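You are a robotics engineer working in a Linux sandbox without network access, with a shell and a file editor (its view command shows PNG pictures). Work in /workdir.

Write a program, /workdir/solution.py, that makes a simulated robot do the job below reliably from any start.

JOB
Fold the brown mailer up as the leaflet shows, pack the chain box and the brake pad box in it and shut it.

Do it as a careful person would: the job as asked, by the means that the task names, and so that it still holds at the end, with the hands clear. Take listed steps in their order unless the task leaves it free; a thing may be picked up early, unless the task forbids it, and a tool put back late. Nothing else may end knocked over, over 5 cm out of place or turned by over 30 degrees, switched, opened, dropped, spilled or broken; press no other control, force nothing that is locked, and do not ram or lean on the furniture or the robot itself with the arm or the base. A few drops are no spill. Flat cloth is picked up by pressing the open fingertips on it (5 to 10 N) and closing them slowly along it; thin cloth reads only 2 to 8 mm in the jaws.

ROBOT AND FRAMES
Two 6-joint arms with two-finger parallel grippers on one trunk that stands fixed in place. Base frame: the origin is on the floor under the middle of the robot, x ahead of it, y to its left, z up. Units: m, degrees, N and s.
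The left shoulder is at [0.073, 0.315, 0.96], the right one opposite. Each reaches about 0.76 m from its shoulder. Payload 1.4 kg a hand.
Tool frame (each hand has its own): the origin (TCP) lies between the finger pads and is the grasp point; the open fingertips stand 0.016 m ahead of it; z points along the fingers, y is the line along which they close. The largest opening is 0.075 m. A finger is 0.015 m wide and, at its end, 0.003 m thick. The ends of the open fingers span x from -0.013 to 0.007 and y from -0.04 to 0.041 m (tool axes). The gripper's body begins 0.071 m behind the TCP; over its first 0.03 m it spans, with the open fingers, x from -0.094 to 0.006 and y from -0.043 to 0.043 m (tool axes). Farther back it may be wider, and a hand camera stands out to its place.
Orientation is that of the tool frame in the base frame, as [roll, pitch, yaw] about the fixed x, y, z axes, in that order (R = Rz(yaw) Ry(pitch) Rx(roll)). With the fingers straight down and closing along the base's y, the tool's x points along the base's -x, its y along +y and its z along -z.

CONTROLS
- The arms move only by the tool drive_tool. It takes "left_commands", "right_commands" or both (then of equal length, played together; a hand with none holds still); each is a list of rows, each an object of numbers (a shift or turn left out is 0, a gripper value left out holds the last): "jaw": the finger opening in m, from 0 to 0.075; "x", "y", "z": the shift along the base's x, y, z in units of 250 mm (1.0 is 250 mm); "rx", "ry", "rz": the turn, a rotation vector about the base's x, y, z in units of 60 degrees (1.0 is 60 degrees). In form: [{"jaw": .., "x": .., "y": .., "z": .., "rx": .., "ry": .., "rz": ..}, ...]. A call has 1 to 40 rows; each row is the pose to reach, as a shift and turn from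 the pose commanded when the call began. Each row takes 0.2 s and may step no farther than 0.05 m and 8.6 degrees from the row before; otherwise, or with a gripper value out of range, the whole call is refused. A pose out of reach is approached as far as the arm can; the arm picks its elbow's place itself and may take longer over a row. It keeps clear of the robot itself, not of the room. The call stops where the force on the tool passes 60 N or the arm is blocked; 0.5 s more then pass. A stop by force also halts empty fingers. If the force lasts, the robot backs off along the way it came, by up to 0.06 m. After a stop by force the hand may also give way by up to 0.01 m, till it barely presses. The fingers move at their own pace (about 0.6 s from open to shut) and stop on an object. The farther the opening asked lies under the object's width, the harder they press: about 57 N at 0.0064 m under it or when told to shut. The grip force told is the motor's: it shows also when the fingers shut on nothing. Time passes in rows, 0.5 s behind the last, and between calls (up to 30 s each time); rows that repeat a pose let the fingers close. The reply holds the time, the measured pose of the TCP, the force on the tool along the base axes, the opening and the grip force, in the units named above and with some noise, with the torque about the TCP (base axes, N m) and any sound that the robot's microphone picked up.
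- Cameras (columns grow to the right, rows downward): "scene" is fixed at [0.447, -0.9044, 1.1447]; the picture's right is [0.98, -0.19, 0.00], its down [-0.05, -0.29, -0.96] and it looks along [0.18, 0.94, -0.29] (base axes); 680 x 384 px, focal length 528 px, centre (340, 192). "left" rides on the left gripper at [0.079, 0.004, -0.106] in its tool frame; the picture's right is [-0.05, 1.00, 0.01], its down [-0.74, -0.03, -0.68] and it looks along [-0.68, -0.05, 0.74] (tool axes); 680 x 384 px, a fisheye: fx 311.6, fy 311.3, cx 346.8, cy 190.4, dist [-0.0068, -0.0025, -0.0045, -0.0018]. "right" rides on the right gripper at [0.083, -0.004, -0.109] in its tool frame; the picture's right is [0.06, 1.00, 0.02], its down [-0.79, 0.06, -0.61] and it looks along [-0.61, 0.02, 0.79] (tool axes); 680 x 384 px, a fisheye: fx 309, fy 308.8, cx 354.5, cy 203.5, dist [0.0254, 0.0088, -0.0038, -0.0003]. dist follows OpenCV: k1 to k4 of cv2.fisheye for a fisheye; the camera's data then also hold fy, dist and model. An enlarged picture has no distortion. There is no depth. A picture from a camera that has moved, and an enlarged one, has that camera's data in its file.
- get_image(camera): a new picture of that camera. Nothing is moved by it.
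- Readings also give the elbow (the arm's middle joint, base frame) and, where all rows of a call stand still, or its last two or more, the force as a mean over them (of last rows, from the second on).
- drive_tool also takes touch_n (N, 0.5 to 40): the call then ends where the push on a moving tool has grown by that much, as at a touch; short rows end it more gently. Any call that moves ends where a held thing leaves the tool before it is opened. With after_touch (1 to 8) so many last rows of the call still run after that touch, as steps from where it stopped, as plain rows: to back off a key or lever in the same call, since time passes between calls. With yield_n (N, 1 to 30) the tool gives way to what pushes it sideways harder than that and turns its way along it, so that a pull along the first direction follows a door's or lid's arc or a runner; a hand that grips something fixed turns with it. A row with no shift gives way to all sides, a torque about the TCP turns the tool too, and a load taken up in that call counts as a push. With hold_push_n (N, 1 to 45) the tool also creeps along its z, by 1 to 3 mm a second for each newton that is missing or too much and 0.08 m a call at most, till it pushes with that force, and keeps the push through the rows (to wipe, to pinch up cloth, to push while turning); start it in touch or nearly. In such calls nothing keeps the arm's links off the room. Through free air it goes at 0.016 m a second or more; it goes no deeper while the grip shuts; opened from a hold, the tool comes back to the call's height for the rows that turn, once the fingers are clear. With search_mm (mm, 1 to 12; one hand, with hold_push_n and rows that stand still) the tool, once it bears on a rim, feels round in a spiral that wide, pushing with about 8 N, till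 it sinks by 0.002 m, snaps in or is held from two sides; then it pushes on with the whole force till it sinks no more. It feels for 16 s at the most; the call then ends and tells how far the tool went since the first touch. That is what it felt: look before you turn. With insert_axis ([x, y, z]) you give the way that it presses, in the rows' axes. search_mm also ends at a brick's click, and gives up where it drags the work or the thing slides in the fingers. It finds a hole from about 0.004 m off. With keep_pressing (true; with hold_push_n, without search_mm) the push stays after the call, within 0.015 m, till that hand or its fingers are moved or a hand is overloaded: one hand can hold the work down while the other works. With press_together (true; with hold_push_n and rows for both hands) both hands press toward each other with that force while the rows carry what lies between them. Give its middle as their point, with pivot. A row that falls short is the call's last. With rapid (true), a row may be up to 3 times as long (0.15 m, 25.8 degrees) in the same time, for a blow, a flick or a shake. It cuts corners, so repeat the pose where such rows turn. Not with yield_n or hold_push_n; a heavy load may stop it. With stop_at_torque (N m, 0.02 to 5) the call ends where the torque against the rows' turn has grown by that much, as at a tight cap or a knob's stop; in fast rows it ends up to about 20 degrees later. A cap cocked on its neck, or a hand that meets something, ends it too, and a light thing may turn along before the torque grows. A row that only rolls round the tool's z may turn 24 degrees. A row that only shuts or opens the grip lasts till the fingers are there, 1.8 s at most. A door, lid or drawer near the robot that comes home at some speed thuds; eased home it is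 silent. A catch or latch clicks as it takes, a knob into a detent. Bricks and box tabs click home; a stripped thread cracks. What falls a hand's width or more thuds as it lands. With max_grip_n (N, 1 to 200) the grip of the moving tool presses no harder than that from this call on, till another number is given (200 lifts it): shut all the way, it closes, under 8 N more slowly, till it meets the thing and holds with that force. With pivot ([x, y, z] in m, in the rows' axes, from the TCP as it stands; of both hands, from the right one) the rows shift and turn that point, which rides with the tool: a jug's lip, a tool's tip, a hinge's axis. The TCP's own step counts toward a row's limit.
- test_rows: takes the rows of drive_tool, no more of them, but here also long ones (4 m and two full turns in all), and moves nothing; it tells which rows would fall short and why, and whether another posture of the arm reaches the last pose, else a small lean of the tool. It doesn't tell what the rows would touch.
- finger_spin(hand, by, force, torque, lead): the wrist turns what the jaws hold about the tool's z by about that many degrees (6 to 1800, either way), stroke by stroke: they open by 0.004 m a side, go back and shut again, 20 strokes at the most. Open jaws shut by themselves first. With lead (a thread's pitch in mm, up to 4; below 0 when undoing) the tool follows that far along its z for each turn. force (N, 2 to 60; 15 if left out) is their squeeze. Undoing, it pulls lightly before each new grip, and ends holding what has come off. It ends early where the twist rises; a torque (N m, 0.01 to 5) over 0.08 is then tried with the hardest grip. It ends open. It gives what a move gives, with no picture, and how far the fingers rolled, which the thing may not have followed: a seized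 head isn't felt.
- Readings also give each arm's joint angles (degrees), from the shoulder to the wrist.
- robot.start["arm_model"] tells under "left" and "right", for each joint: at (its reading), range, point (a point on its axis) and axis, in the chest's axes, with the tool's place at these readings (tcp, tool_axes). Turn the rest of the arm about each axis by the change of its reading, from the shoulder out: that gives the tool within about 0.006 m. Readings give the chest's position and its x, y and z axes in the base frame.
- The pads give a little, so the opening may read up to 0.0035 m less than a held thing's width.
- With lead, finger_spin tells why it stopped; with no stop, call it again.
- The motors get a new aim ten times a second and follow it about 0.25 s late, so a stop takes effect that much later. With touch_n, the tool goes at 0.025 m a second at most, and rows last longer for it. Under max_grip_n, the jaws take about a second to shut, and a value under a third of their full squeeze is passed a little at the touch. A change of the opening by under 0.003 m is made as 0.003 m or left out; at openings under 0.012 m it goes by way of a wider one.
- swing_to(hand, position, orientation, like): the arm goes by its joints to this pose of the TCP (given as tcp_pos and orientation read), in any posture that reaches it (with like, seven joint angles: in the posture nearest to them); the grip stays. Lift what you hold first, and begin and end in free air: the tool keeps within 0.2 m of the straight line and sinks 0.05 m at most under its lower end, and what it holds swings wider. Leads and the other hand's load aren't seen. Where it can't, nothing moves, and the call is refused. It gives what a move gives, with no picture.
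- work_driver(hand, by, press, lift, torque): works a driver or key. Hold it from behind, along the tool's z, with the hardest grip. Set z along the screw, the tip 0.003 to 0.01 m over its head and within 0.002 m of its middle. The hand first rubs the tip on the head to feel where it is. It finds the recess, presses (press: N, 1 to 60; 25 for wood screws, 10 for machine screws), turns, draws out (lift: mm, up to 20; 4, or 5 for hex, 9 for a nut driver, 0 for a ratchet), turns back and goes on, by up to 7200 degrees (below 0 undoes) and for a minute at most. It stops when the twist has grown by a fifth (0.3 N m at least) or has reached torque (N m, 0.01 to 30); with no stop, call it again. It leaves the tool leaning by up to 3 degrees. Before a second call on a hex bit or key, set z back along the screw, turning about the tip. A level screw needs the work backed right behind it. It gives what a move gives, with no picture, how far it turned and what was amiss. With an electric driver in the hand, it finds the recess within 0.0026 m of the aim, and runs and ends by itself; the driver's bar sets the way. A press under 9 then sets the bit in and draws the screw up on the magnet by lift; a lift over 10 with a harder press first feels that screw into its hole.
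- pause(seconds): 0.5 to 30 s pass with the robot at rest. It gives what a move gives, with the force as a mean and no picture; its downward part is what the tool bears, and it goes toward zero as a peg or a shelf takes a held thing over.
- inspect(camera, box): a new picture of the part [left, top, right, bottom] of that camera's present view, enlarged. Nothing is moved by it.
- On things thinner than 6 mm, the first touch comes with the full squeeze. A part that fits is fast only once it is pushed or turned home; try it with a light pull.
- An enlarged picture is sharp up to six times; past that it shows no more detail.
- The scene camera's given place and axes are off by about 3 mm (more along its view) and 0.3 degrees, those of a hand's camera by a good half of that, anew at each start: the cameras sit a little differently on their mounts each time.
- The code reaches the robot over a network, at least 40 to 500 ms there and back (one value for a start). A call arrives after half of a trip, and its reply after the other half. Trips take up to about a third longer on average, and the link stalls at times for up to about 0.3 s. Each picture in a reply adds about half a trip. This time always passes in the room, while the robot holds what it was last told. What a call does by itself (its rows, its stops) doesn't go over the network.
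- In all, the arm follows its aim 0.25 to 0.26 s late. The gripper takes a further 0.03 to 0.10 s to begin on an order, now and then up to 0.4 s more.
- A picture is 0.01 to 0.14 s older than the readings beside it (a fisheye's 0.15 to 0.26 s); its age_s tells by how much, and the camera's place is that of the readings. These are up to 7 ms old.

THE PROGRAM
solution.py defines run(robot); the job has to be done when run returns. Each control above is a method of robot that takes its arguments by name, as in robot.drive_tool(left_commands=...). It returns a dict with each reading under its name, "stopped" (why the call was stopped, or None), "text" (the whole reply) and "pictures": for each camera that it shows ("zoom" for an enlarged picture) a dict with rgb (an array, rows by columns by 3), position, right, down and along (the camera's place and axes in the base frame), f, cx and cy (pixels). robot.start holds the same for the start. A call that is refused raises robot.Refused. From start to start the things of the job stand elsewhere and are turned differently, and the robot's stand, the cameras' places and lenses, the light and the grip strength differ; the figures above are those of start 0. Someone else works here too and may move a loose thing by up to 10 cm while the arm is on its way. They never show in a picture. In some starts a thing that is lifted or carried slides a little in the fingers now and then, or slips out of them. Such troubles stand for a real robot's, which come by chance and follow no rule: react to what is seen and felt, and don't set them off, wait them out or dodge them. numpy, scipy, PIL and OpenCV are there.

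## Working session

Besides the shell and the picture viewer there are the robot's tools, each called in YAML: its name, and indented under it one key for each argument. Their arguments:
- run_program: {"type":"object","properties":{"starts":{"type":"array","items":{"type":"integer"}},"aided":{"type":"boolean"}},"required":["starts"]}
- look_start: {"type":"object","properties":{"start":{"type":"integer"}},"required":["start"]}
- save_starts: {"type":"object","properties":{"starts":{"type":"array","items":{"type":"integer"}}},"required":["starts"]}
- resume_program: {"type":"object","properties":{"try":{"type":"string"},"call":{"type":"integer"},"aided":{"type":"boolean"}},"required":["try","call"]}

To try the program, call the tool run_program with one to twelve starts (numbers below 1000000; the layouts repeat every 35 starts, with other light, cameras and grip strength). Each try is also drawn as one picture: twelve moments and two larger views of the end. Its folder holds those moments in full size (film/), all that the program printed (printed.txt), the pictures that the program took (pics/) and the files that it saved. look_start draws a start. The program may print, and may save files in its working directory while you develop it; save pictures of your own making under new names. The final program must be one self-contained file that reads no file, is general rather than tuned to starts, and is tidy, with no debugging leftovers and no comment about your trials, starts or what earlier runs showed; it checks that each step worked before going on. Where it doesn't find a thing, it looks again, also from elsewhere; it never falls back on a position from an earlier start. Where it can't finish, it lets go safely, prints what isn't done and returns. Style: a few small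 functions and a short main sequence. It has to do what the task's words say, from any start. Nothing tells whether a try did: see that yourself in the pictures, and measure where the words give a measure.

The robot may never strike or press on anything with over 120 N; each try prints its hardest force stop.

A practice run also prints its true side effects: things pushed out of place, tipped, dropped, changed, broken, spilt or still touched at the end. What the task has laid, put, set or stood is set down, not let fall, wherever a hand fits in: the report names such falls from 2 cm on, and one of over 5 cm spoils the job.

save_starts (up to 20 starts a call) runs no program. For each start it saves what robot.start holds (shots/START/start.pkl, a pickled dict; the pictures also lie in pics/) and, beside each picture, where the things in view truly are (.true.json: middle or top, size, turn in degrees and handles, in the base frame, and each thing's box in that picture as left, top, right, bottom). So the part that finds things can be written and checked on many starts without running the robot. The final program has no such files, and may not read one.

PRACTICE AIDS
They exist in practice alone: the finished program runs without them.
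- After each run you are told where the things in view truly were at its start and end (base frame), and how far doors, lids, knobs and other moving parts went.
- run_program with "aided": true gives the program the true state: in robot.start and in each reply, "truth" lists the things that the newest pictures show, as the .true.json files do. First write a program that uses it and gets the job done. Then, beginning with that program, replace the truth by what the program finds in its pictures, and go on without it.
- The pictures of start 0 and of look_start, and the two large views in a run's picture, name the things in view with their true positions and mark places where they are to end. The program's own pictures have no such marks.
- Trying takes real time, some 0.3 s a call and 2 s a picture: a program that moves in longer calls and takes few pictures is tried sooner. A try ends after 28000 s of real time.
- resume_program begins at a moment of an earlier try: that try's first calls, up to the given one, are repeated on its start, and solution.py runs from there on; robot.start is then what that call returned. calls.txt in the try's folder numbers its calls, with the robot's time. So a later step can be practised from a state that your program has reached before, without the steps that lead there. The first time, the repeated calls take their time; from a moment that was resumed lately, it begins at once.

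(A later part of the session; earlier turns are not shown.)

```bash
cd /workdir; wc -l src/*; cat src/k_lid.py src/l_main.py
```

```text
   86 src/a_geometry.py
  100 src/b_mailer.py
  135 src/c_arm.py
  129 src/d_motion.py
  253 src/e_vision.py
   69 src/f_survey.py
  101 src/g_around.py
  142 src/h_boxes.py
   95 src/i_walls.py
  134 src/j_sides.py
   76 src/k_lid.py
   57 src/l_main.py
 1377 total
# ---------------------------------------------------------------- shutting the lid

def fold_wing(rig, mailer, side):
    """Swing a wing round with one fingertip; the other finger comes to back the lid."""
    def at(angle):
        tip = mailer.spot(WING[RIGHT], (124, 162, -2), {LID: np.interp(angle, (0, 20, 90), (0, 9, 0)), WING[RIGHT]: angle})
        rig.arms[side].jaw = jaw = 57 - tip[1] if angle > 90 else 43
        return tongs(mailer, side, tip + jaw / 2 * Y, 62)

    hold_down(rig, mailer, -side)
    approach(rig, mailer, side, at(-15), 43)
    mailer.hoped = {WING[side]: 93, LID: 0}
    for angle in (15, 40, 65, 90, 110, 125, 140, 152, 162):
        rig.labour(side, [at(angle)], 6)
    rig.wait(12)
    for jaw in (35, 55, 75):
        rig.arms[side].jaw = jaw
        rig.ease(side, [tongs(mailer, side, (50, 59 - jaw / 2, 109), 62)], 4)
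    withdraw(rig, mailer, side)
    withdraw(rig, mailer, -side)
    observe(rig, mailer, side, (60, 30, 110))
    return mailer.angles[WING[side]] > 80


def fold_flap(rig, mailer, side):
    """Pinch the tuck flap and turn it about its crease."""
    def at(lid, flap, y=231):
        return tongs(mailer, side, mailer.spot(FLAP, (20, y, 1.5), {BACK: 89, LID: lid, FLAP: flap}), 45, lid + flap)

    approach(rig, mailer, side, at(0, 0), 50)
    mailer.hoped = {LID: -1, FLAP: 51}
    rig.grip(side, 0, 25)
    rig.press({side: -8 * Z})
    rig.trace({side: [at(0, 30), at(-6, 60), at(-15, 91)]}, 3)
    rig.wait(20)
    rig.trace({side: [at(-8, 75), at(-2, 52)]}, 3)
    rig.press({side: 0 * Z})
    rig.grip(side, 20)
    rig.trace({side: [at(0, 50, 295)]})
    observe(rig, mailer, side, (60, 30, 130))
    return mailer.angles[FLAP] > 42


def tuck_flap(rig, mailer, side):
    """With one finger on the flap and one on the lid, bend the flap on and bring it in behind the front wall."""
    arc = [tongs(mailer, side, mailer.spot(FLAP, (25, 264, -3), {LID: lid, FLAP: flap}) + 25 * Y, 45)
           for lid, flap in ((0, 25), (0, 48), (6, 55), (8, 65), (8, 77), (8, 90), (8, 102))]
    approach(rig, mailer, side, arc[0], 50, 130)
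    rig.labour(side, arc[1:], 6)
    for lid in (18, 30, 40, 50, 58, 66):
        angles = {LID: lid, FLAP: 108}
        front, back = mailer.spot(FLAP, (25, 260, -1), angles), mailer.spot(LID, (25, 186, -1), angles)
        rig.arms[side].jaw = norm(back - front)
        rig.labour(side, [tongs(mailer, side, (front + back) / 2, 45, bearing((back - front)[1:]))], 4)
    mailer.angles.update({LID: 50, FLAP: 64})
    mailer.hoped = {LID: 91, FLAP: 88}


def shut_lid(rig, mailer, side):
    """One hand tucks the flap in; the other takes the lid over and presses it home."""
    tuck_flap(rig, mailer, side)
    arc = [tongs(mailer, -side, mailer.spot(LID, (55, 200, -3), {LID: angle}), 50) for angle in (45, 60, 68, 75, 82, 90)]
    approach(rig, mailer, -side, arc[0], 0, 110)
    rig.labour(-side, arc[1:4], 6)
    rig.arms[side].jaw += 10
    rig.ease(side, [rig.arms[side].goal @ shift(0, -5 * side, -40)], 4)
    withdraw(rig, mailer, side)
    rig.labour(-side, arc[4:])
    rig.press({-side: -8 * Z})
    rig.wait(10)
    withdraw(rig, mailer, -side)
    rig.wait(5)
    observe(rig, mailer, side)
    return mailer.angles[LID] > 85


# ---------------------------------------------------------------- the job

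STEPS = [
    ('moving the chain box aside', clear_box, CHAIN),
    ('moving the brake pad box aside', clear_box, PADS),
    ('laying the blank square', square_blank),
    ('lifting a wing', lift_wing, RIGHT),
    ('bending the back wall', bend_back, RIGHT),
    ('raising the front wall', raise_front, RIGHT),
    ('raising the back wall', raise_back, LEFT),
    *(('folding the ' + ear[side], fold_ear, side, ear) for side in (LEFT, RIGHT) for ear in (BACK_EAR, FRONT_EAR)),
    *(('locking the ' + INNER[side], lock_side, side) for side in (RIGHT, LEFT)),
    ('packing the chain box', pack_box, CHAIN, CARD),
    ('packing the brake pad box', pack_box, PADS, CARD + BOX_SIZE[CHAIN][2]),
    *(('folding the ' + WING[side], fold_wing, side) for side in (LEFT, RIGHT)),
    ('folding the tuck flap', fold_flap, RIGHT),
    ('shutting the lid', shut_lid, RIGHT),
]


def let_go(rig, mailer):
    """Set a held box back where it lay and take the hands clear, the holding one last."""
    for side, arm in sorted(rig.arms.items(), key=lambda entry: -entry[1].push[2]):
        with suppress(Trouble, rig.robot.Refused):
            if arm.opening > arm.jaw + 35:
                rig.reach({side: arm.pickup}, 0, max(25, arm.goal[2, 3]))
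                rig.grip(side, 75)
            withdraw(rig, mailer, side)
            rig.rise(side)


def attempt(rig, mailer, what, step, *arguments):
    """Repeat a step until it is seen to have worked."""
    for again in range(4):
        try:
            if mailer.hoped or again and any(mailer.angles.values()):
                observe(rig, mailer, LEFT if 'left' in what else RIGHT)
            if mailer.angles[BACK] > 70 and (abs(way_home(mailer)) > (25, 35, 12)).any():
                square_tray(rig, mailer)
            if step(rig, mailer, *arguments):
                return
            reason = 'it did not come out right'
        except (Trouble, rig.robot.Refused) as trouble:
            reason = trouble
            let_go(rig, mailer)
    raise Trouble('%s failed: %s' % (what, reason))


def run(robot):
    rig, steps = Rig(robot), list(STEPS)
    try:
        mailer = survey(rig)[0]
        while steps:
            attempt(rig, mailer, *steps[0])
            del steps[0]
    except (Trouble, robot.Refused) as trouble:
        print('Stopped: %s. Not done: %s.' % (trouble, ', '.join(step[0] for step in steps)))
```

```bash
cd /workdir; cat src/g_around.py src/b_mailer.py; cat dev/harness.py
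```

```text
# ---------------------------------------------------------------- moving about the mailer

def finger(mailer, side, point, out, toward_robot, jaw=0):
    """A hand that closes along the mailer's x and leans outward, with its outer fingertip at the point."""
    return mailer.hand(side, point, -90, out) @ pose(rot(Y, -toward_robot), (0, side * jaw / 2, 0))


def tongs(mailer, side, point, out, toward_robot=0):
    """A hand that leans outward and closes across the mailer's x, turned about that toward the robot."""
    turn = about(np.multiply(point, (side, 1, 1)), X, toward_robot)
    return mailer.frame @ turn @ inv(mailer.frame) @ mailer.hand(side, point, 0, out)


def way_out(mailer, side, hand, height):
    """From a pose up, outward and to a place beside the mailer where a hand can turn freely."""
    x, y, z = carry(inv(mailer.frame), hand[:3, 3])
    z = max(z, height)
    stops = *[(x, y, z)] * 3, (side * max(side * x, 160), y, z), (185 * side, -15, 130)
    return [pose(hand[:3, :3], point) for point in carry(mailer.frame, stops)]


def withdraw(rig, mailer, side):
    if rig.arms[side].load.any():
        rig.press({side: 0 * Z})
    if side in rig.came_in:
        if rig.arms[side].jaw + 1.5 < rig.arms[side].opening < 30:
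            rig.grip(side, 30)
        rig.trace({side: way_out(mailer, side, rig.arms[side].goal, rig.came_in.pop(side))}, 25)


def approach(rig, mailer, side, target, jaw, height=90):
    withdraw(rig, mailer, side)
    *way, beside = way_out(mailer, side, target, height)
    rig.arms[side].jaw = jaw
    rig.glide({side: beside})
    rig.came_in[side] = height
    rig.trace({side: way[::-1] + [shift(z=up) @ target for up in (6, 3, 0)]}, 20)


def observe(rig, mailer, side, middle=(65, 25, 30)):
    """See where the mailer lies and how its creases stand: as they were, or as hoped for after working them."""
    views = []
    doubts = {**{name: 3 for name, angle in mailer.angles.items() if angle % 90}, **dict.fromkeys(mailer.hoped, 10)}
    near, far = ([0], (8, 8, 4)), ([60 * heading(angle) for angle in range(0, 360, 60)], (30, 30, 12))
    withdraw(rig, mailer, side)
    for camera, enough in ((100, 0.42), (135, 0.38), (170, 0.3)):
        views.append(look_at(rig, side, mailer.hand(side, middle, 0)[:3, 3], 330, 10, -camera * side))
        for moves, astray in (near, far):
            guesses = [Mailer(mailer.place + move, mailer.mat, {**mailer.angles, **angles})
                       for move in moves for angles in ([mailer.hoped, {}] if mailer.hoped else [{}])]
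            fitted, share = max((fit_mailer(guess, views, doubts, astray) for guess in guesses), key=lambda fit: fit[1])
            if share > enough:
                mailer.angles.update({name: fitted.angles[name] for name in mailer.hoped})
                for name in (FRONT_EAR[side], BACK_EAR[side], WING[side]):
                    if mailer.angles[BACK] > 70 and not mailer.locked(name):
                        mailer.angles[name] += scan_crease(fitted, views, name) - fitted.angles[name]
                mailer.place, mailer.hoped = fitted.place, {}
                return
    raise Trouble('the mailer does not look as it should')


def press_on(rig, mailer, side, spot, jaw, height=90):
    approach(rig, mailer, side, spot, jaw, height)
    rig.press({side: -28 * Z})


def hold_down(rig, mailer, side, where=None):
    """Press the mailer on the mat, and see with the other hand that it is still where it was.

    Open fingers press at a given place; else the hand pinches its side wall or, before that stands, presses the floor.
    """
    for _ in range(4):
        if where:
            spot, jaw = mailer.hand(side, (*where, CARD), -where[1] / 3, 34 + where[0] / 25, -where[1] / 3), 70
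        elif mailer.locked(INNER[side]):
            spot, jaw = finger(mailer, side, (89.5, -22, 48), 0, 38), None
        else:
            spot, jaw = mailer.hand(side, (44, 28, CARD), 0, 33, -46), 0
        if rig.arms[side].push.any() and norm(rig.arms[side].goal - spot) < 10:
            return
        if not where:
            withdraw(rig, mailer, -side)
        pinch_wall(rig, mailer, side, spot) if jaw is None else press_on(rig, mailer, side, spot, jaw)
        observe(rig, mailer, -side)
    raise Trouble('the mailer does not stay under the hand')


def pinch_wall(rig, mailer, side, spot):
    approach(rig, mailer, side, spot, 40)
    rig.grip(side, 0, 25)
    if not 5 < rig.arms[side].opening < 16:
        raise Trouble('a side wall was missed')
    rig.press({side: -15 * Z})


def push_against(rig, mailer, side, outward, down=0):
    """Push along the mailer's x with one hand, while the holding hand pushes back."""
    push = outward * side * mailer.frame[:3, 0]
    rig.press({side: push - down * Z, -side: rig.arms[-side].push * Z - push / 2})


# ---------------------------------------------------------------- the mailer's cut

CARD = 3.0
FLOOR, FRONT, BACK, LID, FLAP = 'floor', 'front wall', 'back wall', 'lid', 'tuck flap'
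FRONT_EAR, BACK_EAR, OUTER, RIM, INNER, WING = (
    {LEFT: 'left ' + name, RIGHT: 'right ' + name}
    for name in ('front ear', 'back ear', 'outer wall', 'wall top', 'inner wall', 'wing'))


def cut_panels():
    """Each panel of the flat blank: its parent, a point on its crease, the way out from that, its outline."""
    def mirrored(half, flip):
        return np.vstack([half, np.multiply(half[::-1], flip)])

    ear = np.array([(90, 56.8), (135.4, 56.8), (139.4, 60.5), (139.4, 98.5), (114.8, 112.7), (90, 114.4)])
    wing = np.array([(82.3, 119.2), (91.2, 120.4), (99.9, 124.1), (108.8, 130.1), (117.8, 138.8),
                     (126.7, 149.7), (135.4, 162.9), (135.4, 194.7), (82.3, 214.1)])
    flap = [(77.3, 221.2), (77.3, 255.6), (75.5, 263.8), (71.1, 270.8), (64.1, 275.2), (55.9, 277)]
    panels = {FLOOR: (None, -54, -Y, mirrored([(93.3, -54), (93.3, 54)], (-1, 1))),
              FRONT: (FLOOR, 54, -Y, mirrored([(90, -117), (90, -54)], (-1, 1))),
              BACK: (FLOOR, 54, Y, mirrored([(90, 54), (90, 117)], (-1, 1))),
              LID: (BACK, 117, Y, mirrored([(82.3, 117), (82.3, 221.2)], (-1, 1))),
              FLAP: (LID, 221.2, Y, mirrored(flap, (-1, 1)))}
    for s in (LEFT, RIGHT):
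        panels[FRONT_EAR[s]] = FRONT, 90, s * X, ear * (s, -1)
        panels[BACK_EAR[s]] = BACK, 90, s * X, ear * (s, 1)
        panels[WING[s]] = LID, 82.3, s * X, wing * (s, 1)
        panels[OUTER[s]] = FLOOR, 93.3, s * X, mirrored([(s * 93.3, 55.3), (s * 156.3, 55.3)], (1, -1))
        panels[RIM[s]] = OUTER[s], 156.3, s * X, mirrored([(s * 156.3, 51.3), (s * 163.2, 51.3)], (1, -1))
        panels[INNER[s]] = RIM[s], 163.2, s * X, mirrored([(s * 163.2, 51.3), (s * 223.4, 47.8)], (1, -1))
    return {name: (parent, reach * out + CARD / 2 * Z, out, outline)
            for name, (parent, reach, out, outline) in panels.items()}


PANELS = cut_panels()


def sides_of(outline):
    """The start, the run and the outward normal of each side of a convex outline."""
    run = np.roll(outline, -1, 0) - outline
    normal = run[:, ::-1] * (1, -1) / norm(run, axis=1)[:, None]
    return outline, run, normal * np.sign(((outline - outline.mean(0)) * normal).sum(1))[:, None]


def outside(outline, points):
    """How far points lie outside a convex outline."""
    start, _, normal = sides_of(outline)
    return (points[..., :2] @ normal.T - (start * normal).sum(1)).max(-1)


def cut_edges(name):
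    """Points along a panel's plain cut edges, with their outward normals."""
    rows = np.array([(*(start + run * part), 0, *normal, 0)
                     for start, run, normal in zip(*sides_of(PANELS[name][3]))
                     for part in np.arange(2, norm(run) - 1, 4) / norm(run)])
    points, normals = rows[:, :3], rows[:, 3:]
    x, y = abs(points[:, :2]).T
    plain = ~((x > 223) & (y > 16) & (y < 41)) & ~((x < 13) & (points[:, 1] < -116))
    for panel in PANELS.values():
        plain &= outside(panel[3], points + 0.5 * normals) > 0
    return points[plain], normals[plain]


EDGES = {name: cut_edges(name) for name in PANELS}


class Mailer:
    """Where the mailer is thought to lie (x, y, yaw), the mat under it and how far each crease is folded."""

    def __init__(self, place, mat=None, angles=None):
        self.place, self.mat = np.array(place, float), mat
        self.angles, self.hoped = dict(angles or dict.fromkeys(PANELS, 0.0)), {}

    @property
    def frame(self):
        return lying(*self.place)

    def locked(self, name):
        return self.angles[name] == 90

    def folds(self, changes={}):
        """For each panel, the motion from the flat blank to its folded place, in the mailer's frame."""
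        angles, folds = {**self.angles, **changes}, {None: np.eye(4)}
        for name, (parent, crease, out, _) in PANELS.items():
            folds[name] = folds[parent] @ about(crease, (out[1], -out[0], 0), angles[name])
        return folds

    def seams(self):
        folds = self.folds()
        return np.vstack([carry(folds[name], points) for name, points in SEAMS.items()])

    def spot(self, name, flat_point, changes={}):
        return carry(self.folds(changes)[name], flat_point)

    def hand(self, side, point, camera, lean=0, toward=0):
        """A hand's pose in the world from one given for the mailer's right side."""
        camera, toward = 90 + side * (camera - 90), 90 + side * (toward - 90)
        return self.frame @ hand_at(np.multiply(point, (side, 1, 1)), camera, lean, toward)


import sys,pickle,time,glob,os,copy
sys.path.insert(0,'/workdir/dev');import build;build.load(globals())
np.set_printoptions(precision=1,suppress=True,linewidth=220)
SHORT=lambda n:''.join(w[0] for w in n.replace('brown mailer ','').split())
class H: old={}
def autotrace(name,r):
    if not getattr(H,'m',None) or not hasattr(H,'G'): return
    fr=sys._getframe(2);st=[]
    while fr:
        n=fr.f_code.co_name
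        if n not in('call','play','g','<lambda>','<module>','_run_code','_run_module_as_main','run'): st.append(n)
        fr=fr.f_back
    old=H.old;ch=[]
    new={SHORT(n):t['now'] for n,t in H.truth.items() if 'now' in t}
    if 'brown mailer' in H.truth:
        p=true_place();new['tilt']=H.truth['brown mailer'].get('tilt',0)
        if abs(p-old.get('M',0)).max()>1.6: old['M']=p;ch.append(f'M{p.round().astype(int)}')
    for k,v in new.items():
        if abs(v-old.get(k,0))>1.5: old[k]=v;ch.append(f'{k}={v:.0f}')
    F=inv(H.m.frame);hs=[]
    if 'left_joint angles' in r:
        for a in H.rig.arms.values():
            a.read(r);P=(F@a.hand)[:3,3]
            if norm(np.r_[P,a.opening]-old.get(a.name,0))>1:
                old[a.name]=np.r_[P,a.opening];hs.append(f"{a.name[0].upper()}{P.round().astype(int)} e{(F@(a.hand-a.goal))[:3,3].round().astype(int)} p{(F[:3,:3]@a.load).round().astype(int)} w{a.opening:.0f}")
    with open('trace.txt','a') as f: f.write(re.sub(r' +',' ',f"#{H.n} {'/'.join(st[::-1][-3:])} {' '.join(hs)} | {' '.join(ch)}\n").replace('[ ','[').replace(' p[0 0 0]',''))
def autock(r):
    if not getattr(H,'m',None) or not hasattr(H,'G') or 'left_joint angles' not in r: return
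    for a in H.rig.arms.values(): a.read(r)
    key=np.r_[H.t,H.rig.arms[LEFT].joints,H.rig.arms[RIGHT].joints]
    d={k:v for k,v in H.rig.__dict__.items() if k!='robot'}
    with open('ck.pkl','ab') as f: pickle.dump((key,d,H.m,{k:getattr(H,k,None) for k in('n','G','scene','z0','extra','old','step')}),f)
def stream(f):
    with open(f,'rb') as g:
        while g.peek(1): yield pickle.load(g)
class Proxy:
    def __init__(s,robot): s._r=robot; s.start=robot.start; s.Refused=robot.Refused; H.n=0; H.last=robot.start; H.truth={}; H.shots=0;s.note(robot.start)
    def note(s,r):
        if 'time_s' in r: H.t=r['time_s']
        H.truth={t['name'].replace('lid wing','wing'):t for t in r.get('truth',[])}
    def __getattr__(s,name):
        f=getattr(s._r,name)
        def g(**kw):
            r=f(**kw); H.n+=1; H.last=r; s.note(r); autotrace(name,r); autock(r)
            if name in('drive_tool','pause','swing_to'):
                extra=[l for l in r['text'].split('\n') if not l.startswith(('left_','right_','chest','time_s','left joints','right joints','stops so far')) and l.strip()]
                if extra: open('trace.txt','a').write(f'#{H.n} x >> '+' | '.join(extra)[:160]+'\n');note(f'  >>#{H.n} '+' | '.join(extra)[:200].replace('leant on something, up to','leant').replace('out of reach, approached as far as the arm can','OOR'))
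            return r
        return g
_look=Rig.look
def look(self,side):
    v=_look(self,side);v.n=H.n
    m=getattr(H,'m',None)
    pickle.dump(dict(pic=v.picture,arm=v.arm,truth=H.truth,old=dict(H.old),G=getattr(H,'G',None),m=m,ask=getattr(H,'ask',None),step=getattr(H,'step',-1),by=sys._getframe(1).f_code.co_name),open(f'v{H.n:04d}.pkl','wb'))
    return v
Rig.look=look
def tpose(t): return lying(*1000*np.array(t['centre'][:2]),t['yaw'])
def flat(T): return np.r_[T[:2,3],bearing(T[:,0])]
def true_place(name='brown mailer'):
    return flat(H.G@tpose(H.truth[name]))
def sync(m=None,angles=True):
    m=m or H.m
    if 'brown mailer' in H.truth: m.place=true_place()
    for n,t in H.truth.items():
        k=n.replace('brown mailer ','')
        if angles and k in m.angles and 'now' in t: m.angles[k]=t['now']
def state():
    out=''
    if 'brown mailer' in H.truth: out=f"M{flat(inv(H.m.frame)@lying(*true_place()))}"+(f" tilt{H.truth['brown mailer']['tilt']}" if H.truth['brown mailer'].get('tilt') else '')
    return out+' '+' '.join(f"{SHORT(n)}={t['now']:.0f}" for n,t in sorted(H.truth.items()) if abs(t.get('now',0))>.5)
def log(msg,*sides):
    F=inv(H.m.frame);o=[]
    for s in sides:
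        a=H.rig.arms[s];o.append(f"{a.name[0]}{(F@a.hand)[:3,3]} e{(F@(a.hand-a.goal))[:3,3]} F{(F[:3,:3]@a.force).round().astype(int)} w{a.opening:.1f}")
    print(f'#{H.n} {msg}',*o,state())
def mark(name): print(f'CK {name} call {H.n} t={H.t}')
def begin(robot):
    p=Proxy(robot)
    if robot.start['time_s']>1:
        rig=Rig.__new__(Rig);rig.robot=p;H.rig=rig
        key=np.r_[H.t,np.array(robot.start['left_joint angles'])[JOINTS],np.array(robot.start['right_joint angles'])[JOINTS]]
        C=[pickle.load(open(f,'rb')) for f in glob.glob('/workdir/ck/*.pkl') if abs(float(os.path.basename(f).split('_')[0])-H.t)<20]
        for f in sorted(glob.glob('/workdir/runs/*/ck.pkl'))[::-1]:
            if any(norm(c[0]-key)<.2 for c in C): break
            C+=[c for c in stream(f) if abs(c[0][0]-H.t)<5]
        k,d,H.m,h=min(C[::-1],key=lambda c:norm(c[0]-key));print('resume mismatch',norm(k-key).round(2))
        rig.__dict__.update(d)
        for a,b in h.items(): setattr(H,a,b)
        N=[int(l.split()[0]) for f in sorted(glob.glob('/workdir/runs/*/calls.txt')) for l in open(f) if l.split()[1:2]==[f'{H.t:.1f}'] and abs(int(l.split()[0])-H.n)<4]
        if N: H.n=N[-1]
        for a in rig.arms.values():
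            if not hasattr(a,'push'): a.push=a.load=np.zeros(3)
        return rig,H.m
    rig=H.rig=Rig(p);H.scene={k:v for k,v in robot.start['pictures']['scene'].items() if k!='rgb'};H.m=None
    m,sights=survey(rig);H.m=m;H.sights=sights;H.G=np.eye(4);H.z0=740
    if 'brown mailer' in H.truth: H.G=m.frame@inv(tpose(H.truth['brown mailer']));H.z0=1000*H.truth['brown mailer']['foot_top_z'][0]
    E=np.array([(m.frame@c@inv(v.arm.mount)-v.placed(v.arm.errors)@inv(v.arm.mount))[:3,3] for v,c,w in sights])
    note('survey',len(sights),m.place,'res',E.std(0).round(2).tolist(),'G',flat(H.G),'cpu',round(time.process_time()))
    return rig,m
def save(im,msg=''):
    im=np.ascontiguousarray(im[...,::-1]).astype('uint8'); cv2.putText(im,f'{H.shots} {msg}',(5,20),0,.6,(0,255,255),2); cv2.imwrite(f's{H.shots:03d}.png',im); H.shots+=1
def shot(msg='',P=(0,20,50),half=150):
    sc=H.scene;d=(carry(inv(H.G)@H.m.frame,P)+H.z0*Z)/1000-sc['position'];z=d@sc['along'];u=sc['cx']+sc['f']*(d@sc['right'])/z;v=sc['cy']+sc['f']*(d@sc['down'])/z;w=sc['f']*half/1000/z
    save(H.rig.robot.inspect(camera='scene',box=[u-w,v-w,u+w,v+w])['pictures']['zoom']['rgb'],msg)
def peek(side,msg=''): save(H.rig.look(side).picture['rgb'],msg)
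import re
def row_to(side,T):
    arm=H.rig.arms[side];q,mg=arm.solve(T,arm.aim);tcp=arm.chain(q)[0]@inv(TIPS);b=arm.order@inv(TIPS)
    return dict(zip(('x','y','z','rx','ry','rz','jaw'),map(float,(*(tcp-b)[:3,3]/250,*untwist(tcp@inv(b))[3:]/60,min(arm.jaw,75)/1000))))
def probe(side,T):
    t=H.rig.robot.test_rows(**{H.rig.arms[side].name+'_commands':[row_to(side,T)]})['text']
    k=re.search(r'short by ([\d.]+) m',t)
    return (1000*float(k.group(1)) if k else 0),t
def zoom(side,P,half=40,msg=''):
    v=_look(H.rig,side);W=carry(H.m.frame,P);u=v.pixels(W);w=310*half/norm(W-v.camera[:3,3])
    save(H.rig.robot.inspect(camera=v.arm.name,box=[u[0]-w*1.7,u[1]-w,u[0]+w*1.7,u[1]+w])['pictures']['zoom']['rgb'],msg)
def ang(*names): return [next((t['now'] for n,t in H.truth.items() if SHORT(n)==k and 'now' in t),np.nan) for k in names]
def tab(msg,s='r'):
    a=ang(s+'ow',s+'wt',s+'iw');p=H.m.spot(INNER[1],(226.3,0,1.5),dict(zip((OUTER[1],RIM[1],INNER[1]),np.nan_to_num(a))))
    print(H.n,msg,a,ang('fw','bw'),f'tab {p[0]:.2f} {p[2]:.2f}')

def note(*a):
    with open('log.txt','a') as f: print(*a,file=f)
def true_angle(n): return H.truth.get('brown mailer '+n,{}).get('now',H.old.get(SHORT(n),0)) if n!=FLOOR else H.old.get('tilt',0)
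_observe=observe
def observe(rig,m,side,*a,**k):
    expected=dict(m.hoped);H.ask=(H.n,expected);n0=H.n;err=''
    try: _observe(rig,m,side,*a,**k)
    except Trouble as e:
        if not H.cheat: note('  observe failed');raise
        err='FAILED';m.angles.update(expected);m.hoped={}
    if 'brown mailer' in H.truth:
        loose=[n for n,v in m.angles.items() if v%90 or n in expected]
        note(f'  #{H.n} see{(m.place-true_place()).round(1)}',*[f'{SHORT(n)}={m.angles[n]:.0f}/{true_angle(n):.0f}' for n in loose],err)
        if H.cheat:
            if not true_angle(FLOOR): m.place=true_place()
            for n in loose: m.angles[n]=true_angle(n)+1e-3
def go(robot,until=99,cheat=False,tries=2,first=None):
    rig,m=begin(robot);H.cheat=cheat;m.__dict__.setdefault('hoped',{})
    for i in range(first if first is not None else getattr(H,'step',None) or 0,min(until,len(STEPS))):
        what,step,*args=STEPS[i];H.step=i;autock(H.last);note(f'S{i} @{H.n} {what}');H.tries=0
        def logged(*a):
            H.tries+=1
            if H.tries>max(tries,4*(i<3)): raise StopIteration
            try: ok=step(*a)
            except (Trouble,rig.robot.Refused) as e: note(f'  trouble @{H.n}',str(e)[:150]);shot(f'S{i}');raise
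            if not ok and step is not square_blank: note(f'  not done @{H.n}',m.place,state());shot(f'S{i}')
            return ok
        try: attempt(rig,m,what,logged,*args)
        except (Trouble,StopIteration) as e: print(f'FAILED S{i} {what} @{H.n}',e);return
    H.step=i+1;autock(H.last);print(f'reached S{i+1} @{H.n}')
```

```bash
cd /workdir; dev/lg 077 15 | cut -c1-220
```

```text
== 077_start11 S15@609 #638 l=-3/-1 lw=93/94 S16@638 >>#642 left hand OOR: row 6 (row 6: the arm would meet the robot's body; short by 0.007 m and 2.0 degrees) #668 rw=99/94 S17@668 #682 tf=51/51 S18@682 #714 l=92/91 tf=
== 077_start12 S15@513 #542 l=-2/-1 lw=95/96 S16@542 #571 rw=102/96 S17@571 #588 l=34/32 tf=-1/0 not done @588 [474.7 15.2 -84.3] M[-0.6 0.3 0.9] bw=91 fw=90 lbe=90 lfe=90 liw=91 low=90 lwt=88 lw=96 l=32 rwt=76 rw=95 #60
== 077_start14 S15@508 #537 l=-1/-1 lw=95/95 S16@537 #566 rw=98/94 S17@566 #580 tf=53/51 S18@580 #611 l=92/91 tf=85/88
== 077_start2 S15@534 #563 l=-1/-1 lw=100/94 S16@563 #592 rw=102/94 S17@592 #606 tf=50/51 rw=102/94 S18@606 #637 l=93/91 tf=87/88 rw=102/94
== 077_start3 S15@561 #590 l=-2/-1 lw=95/95 S16@590 #619 rw=98/95 S17@619 #633 tf=49/50 S18@633 #664 l=55/86 tf=50/44 not done @664 [449.1 8.5 -82.7] M[0.7 1.9 0.3] lbe=90 lfe=90 liw=94 low=90 lwt=86 lw=95 rfe=90 riw=90 
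== 077_start4 S15@507 #536 l=-1/-1 lw=96/94 S16@536 #565 rw=100/92 S17@565 #579 tf=51/51 rw=100/92 S18@579 #610 l=87/91 tf=86/88 rw=100/92
== 077_start5 S15@528 #557 l=-1/-1 lw=96/96 S16@557 #586 rw=69/61 not done @586 [420.5 15.3 -81.8] M[1.2 0.3 -0.5] bw=90 fw=90 lbe=90 lfe=90 liw=91 low=90 lwt=89 lw=96 l=1 rwt=81 rw=61 #590 rw=69/61 #597 rw=69/61 #619 rw
== 077_start6 S15@553 #582 l=-0/-1 lw=99/96 S16@582 #611 rw=99/95 S17@611 #625 tf=52/52 S18@625 #656 l=91/91 tf=89/88
== 077_start8 S15@591 #620 l=-1/-1 lw=97/95 S16@620 #649 rw=103/96 S17@649 #663 l=36/31 tf=55/0 S18@663 #673 l=36/35 tf=55/0 rw=103/95 #704 l=56/54 tf=64/0 rw=103/95 not done @704 [447.2 46.2 -93.3] M[1.5 0.7 0.2] lbe=90
== 077_start9 S15@549 #578 l=1/0 lw=96/94 S16@578 #607 rw=98/92 S17@607 #621 tf=51/51 S18@621 #652 l=55/85 not done @652 [409. 2.5 -88.4] M[1.1 0.5 1.] lbe=90 lfe=90 liw=98 low=90 lwt=81 lw=94 rbe=90 riw=98 row=90 rwt=81
```

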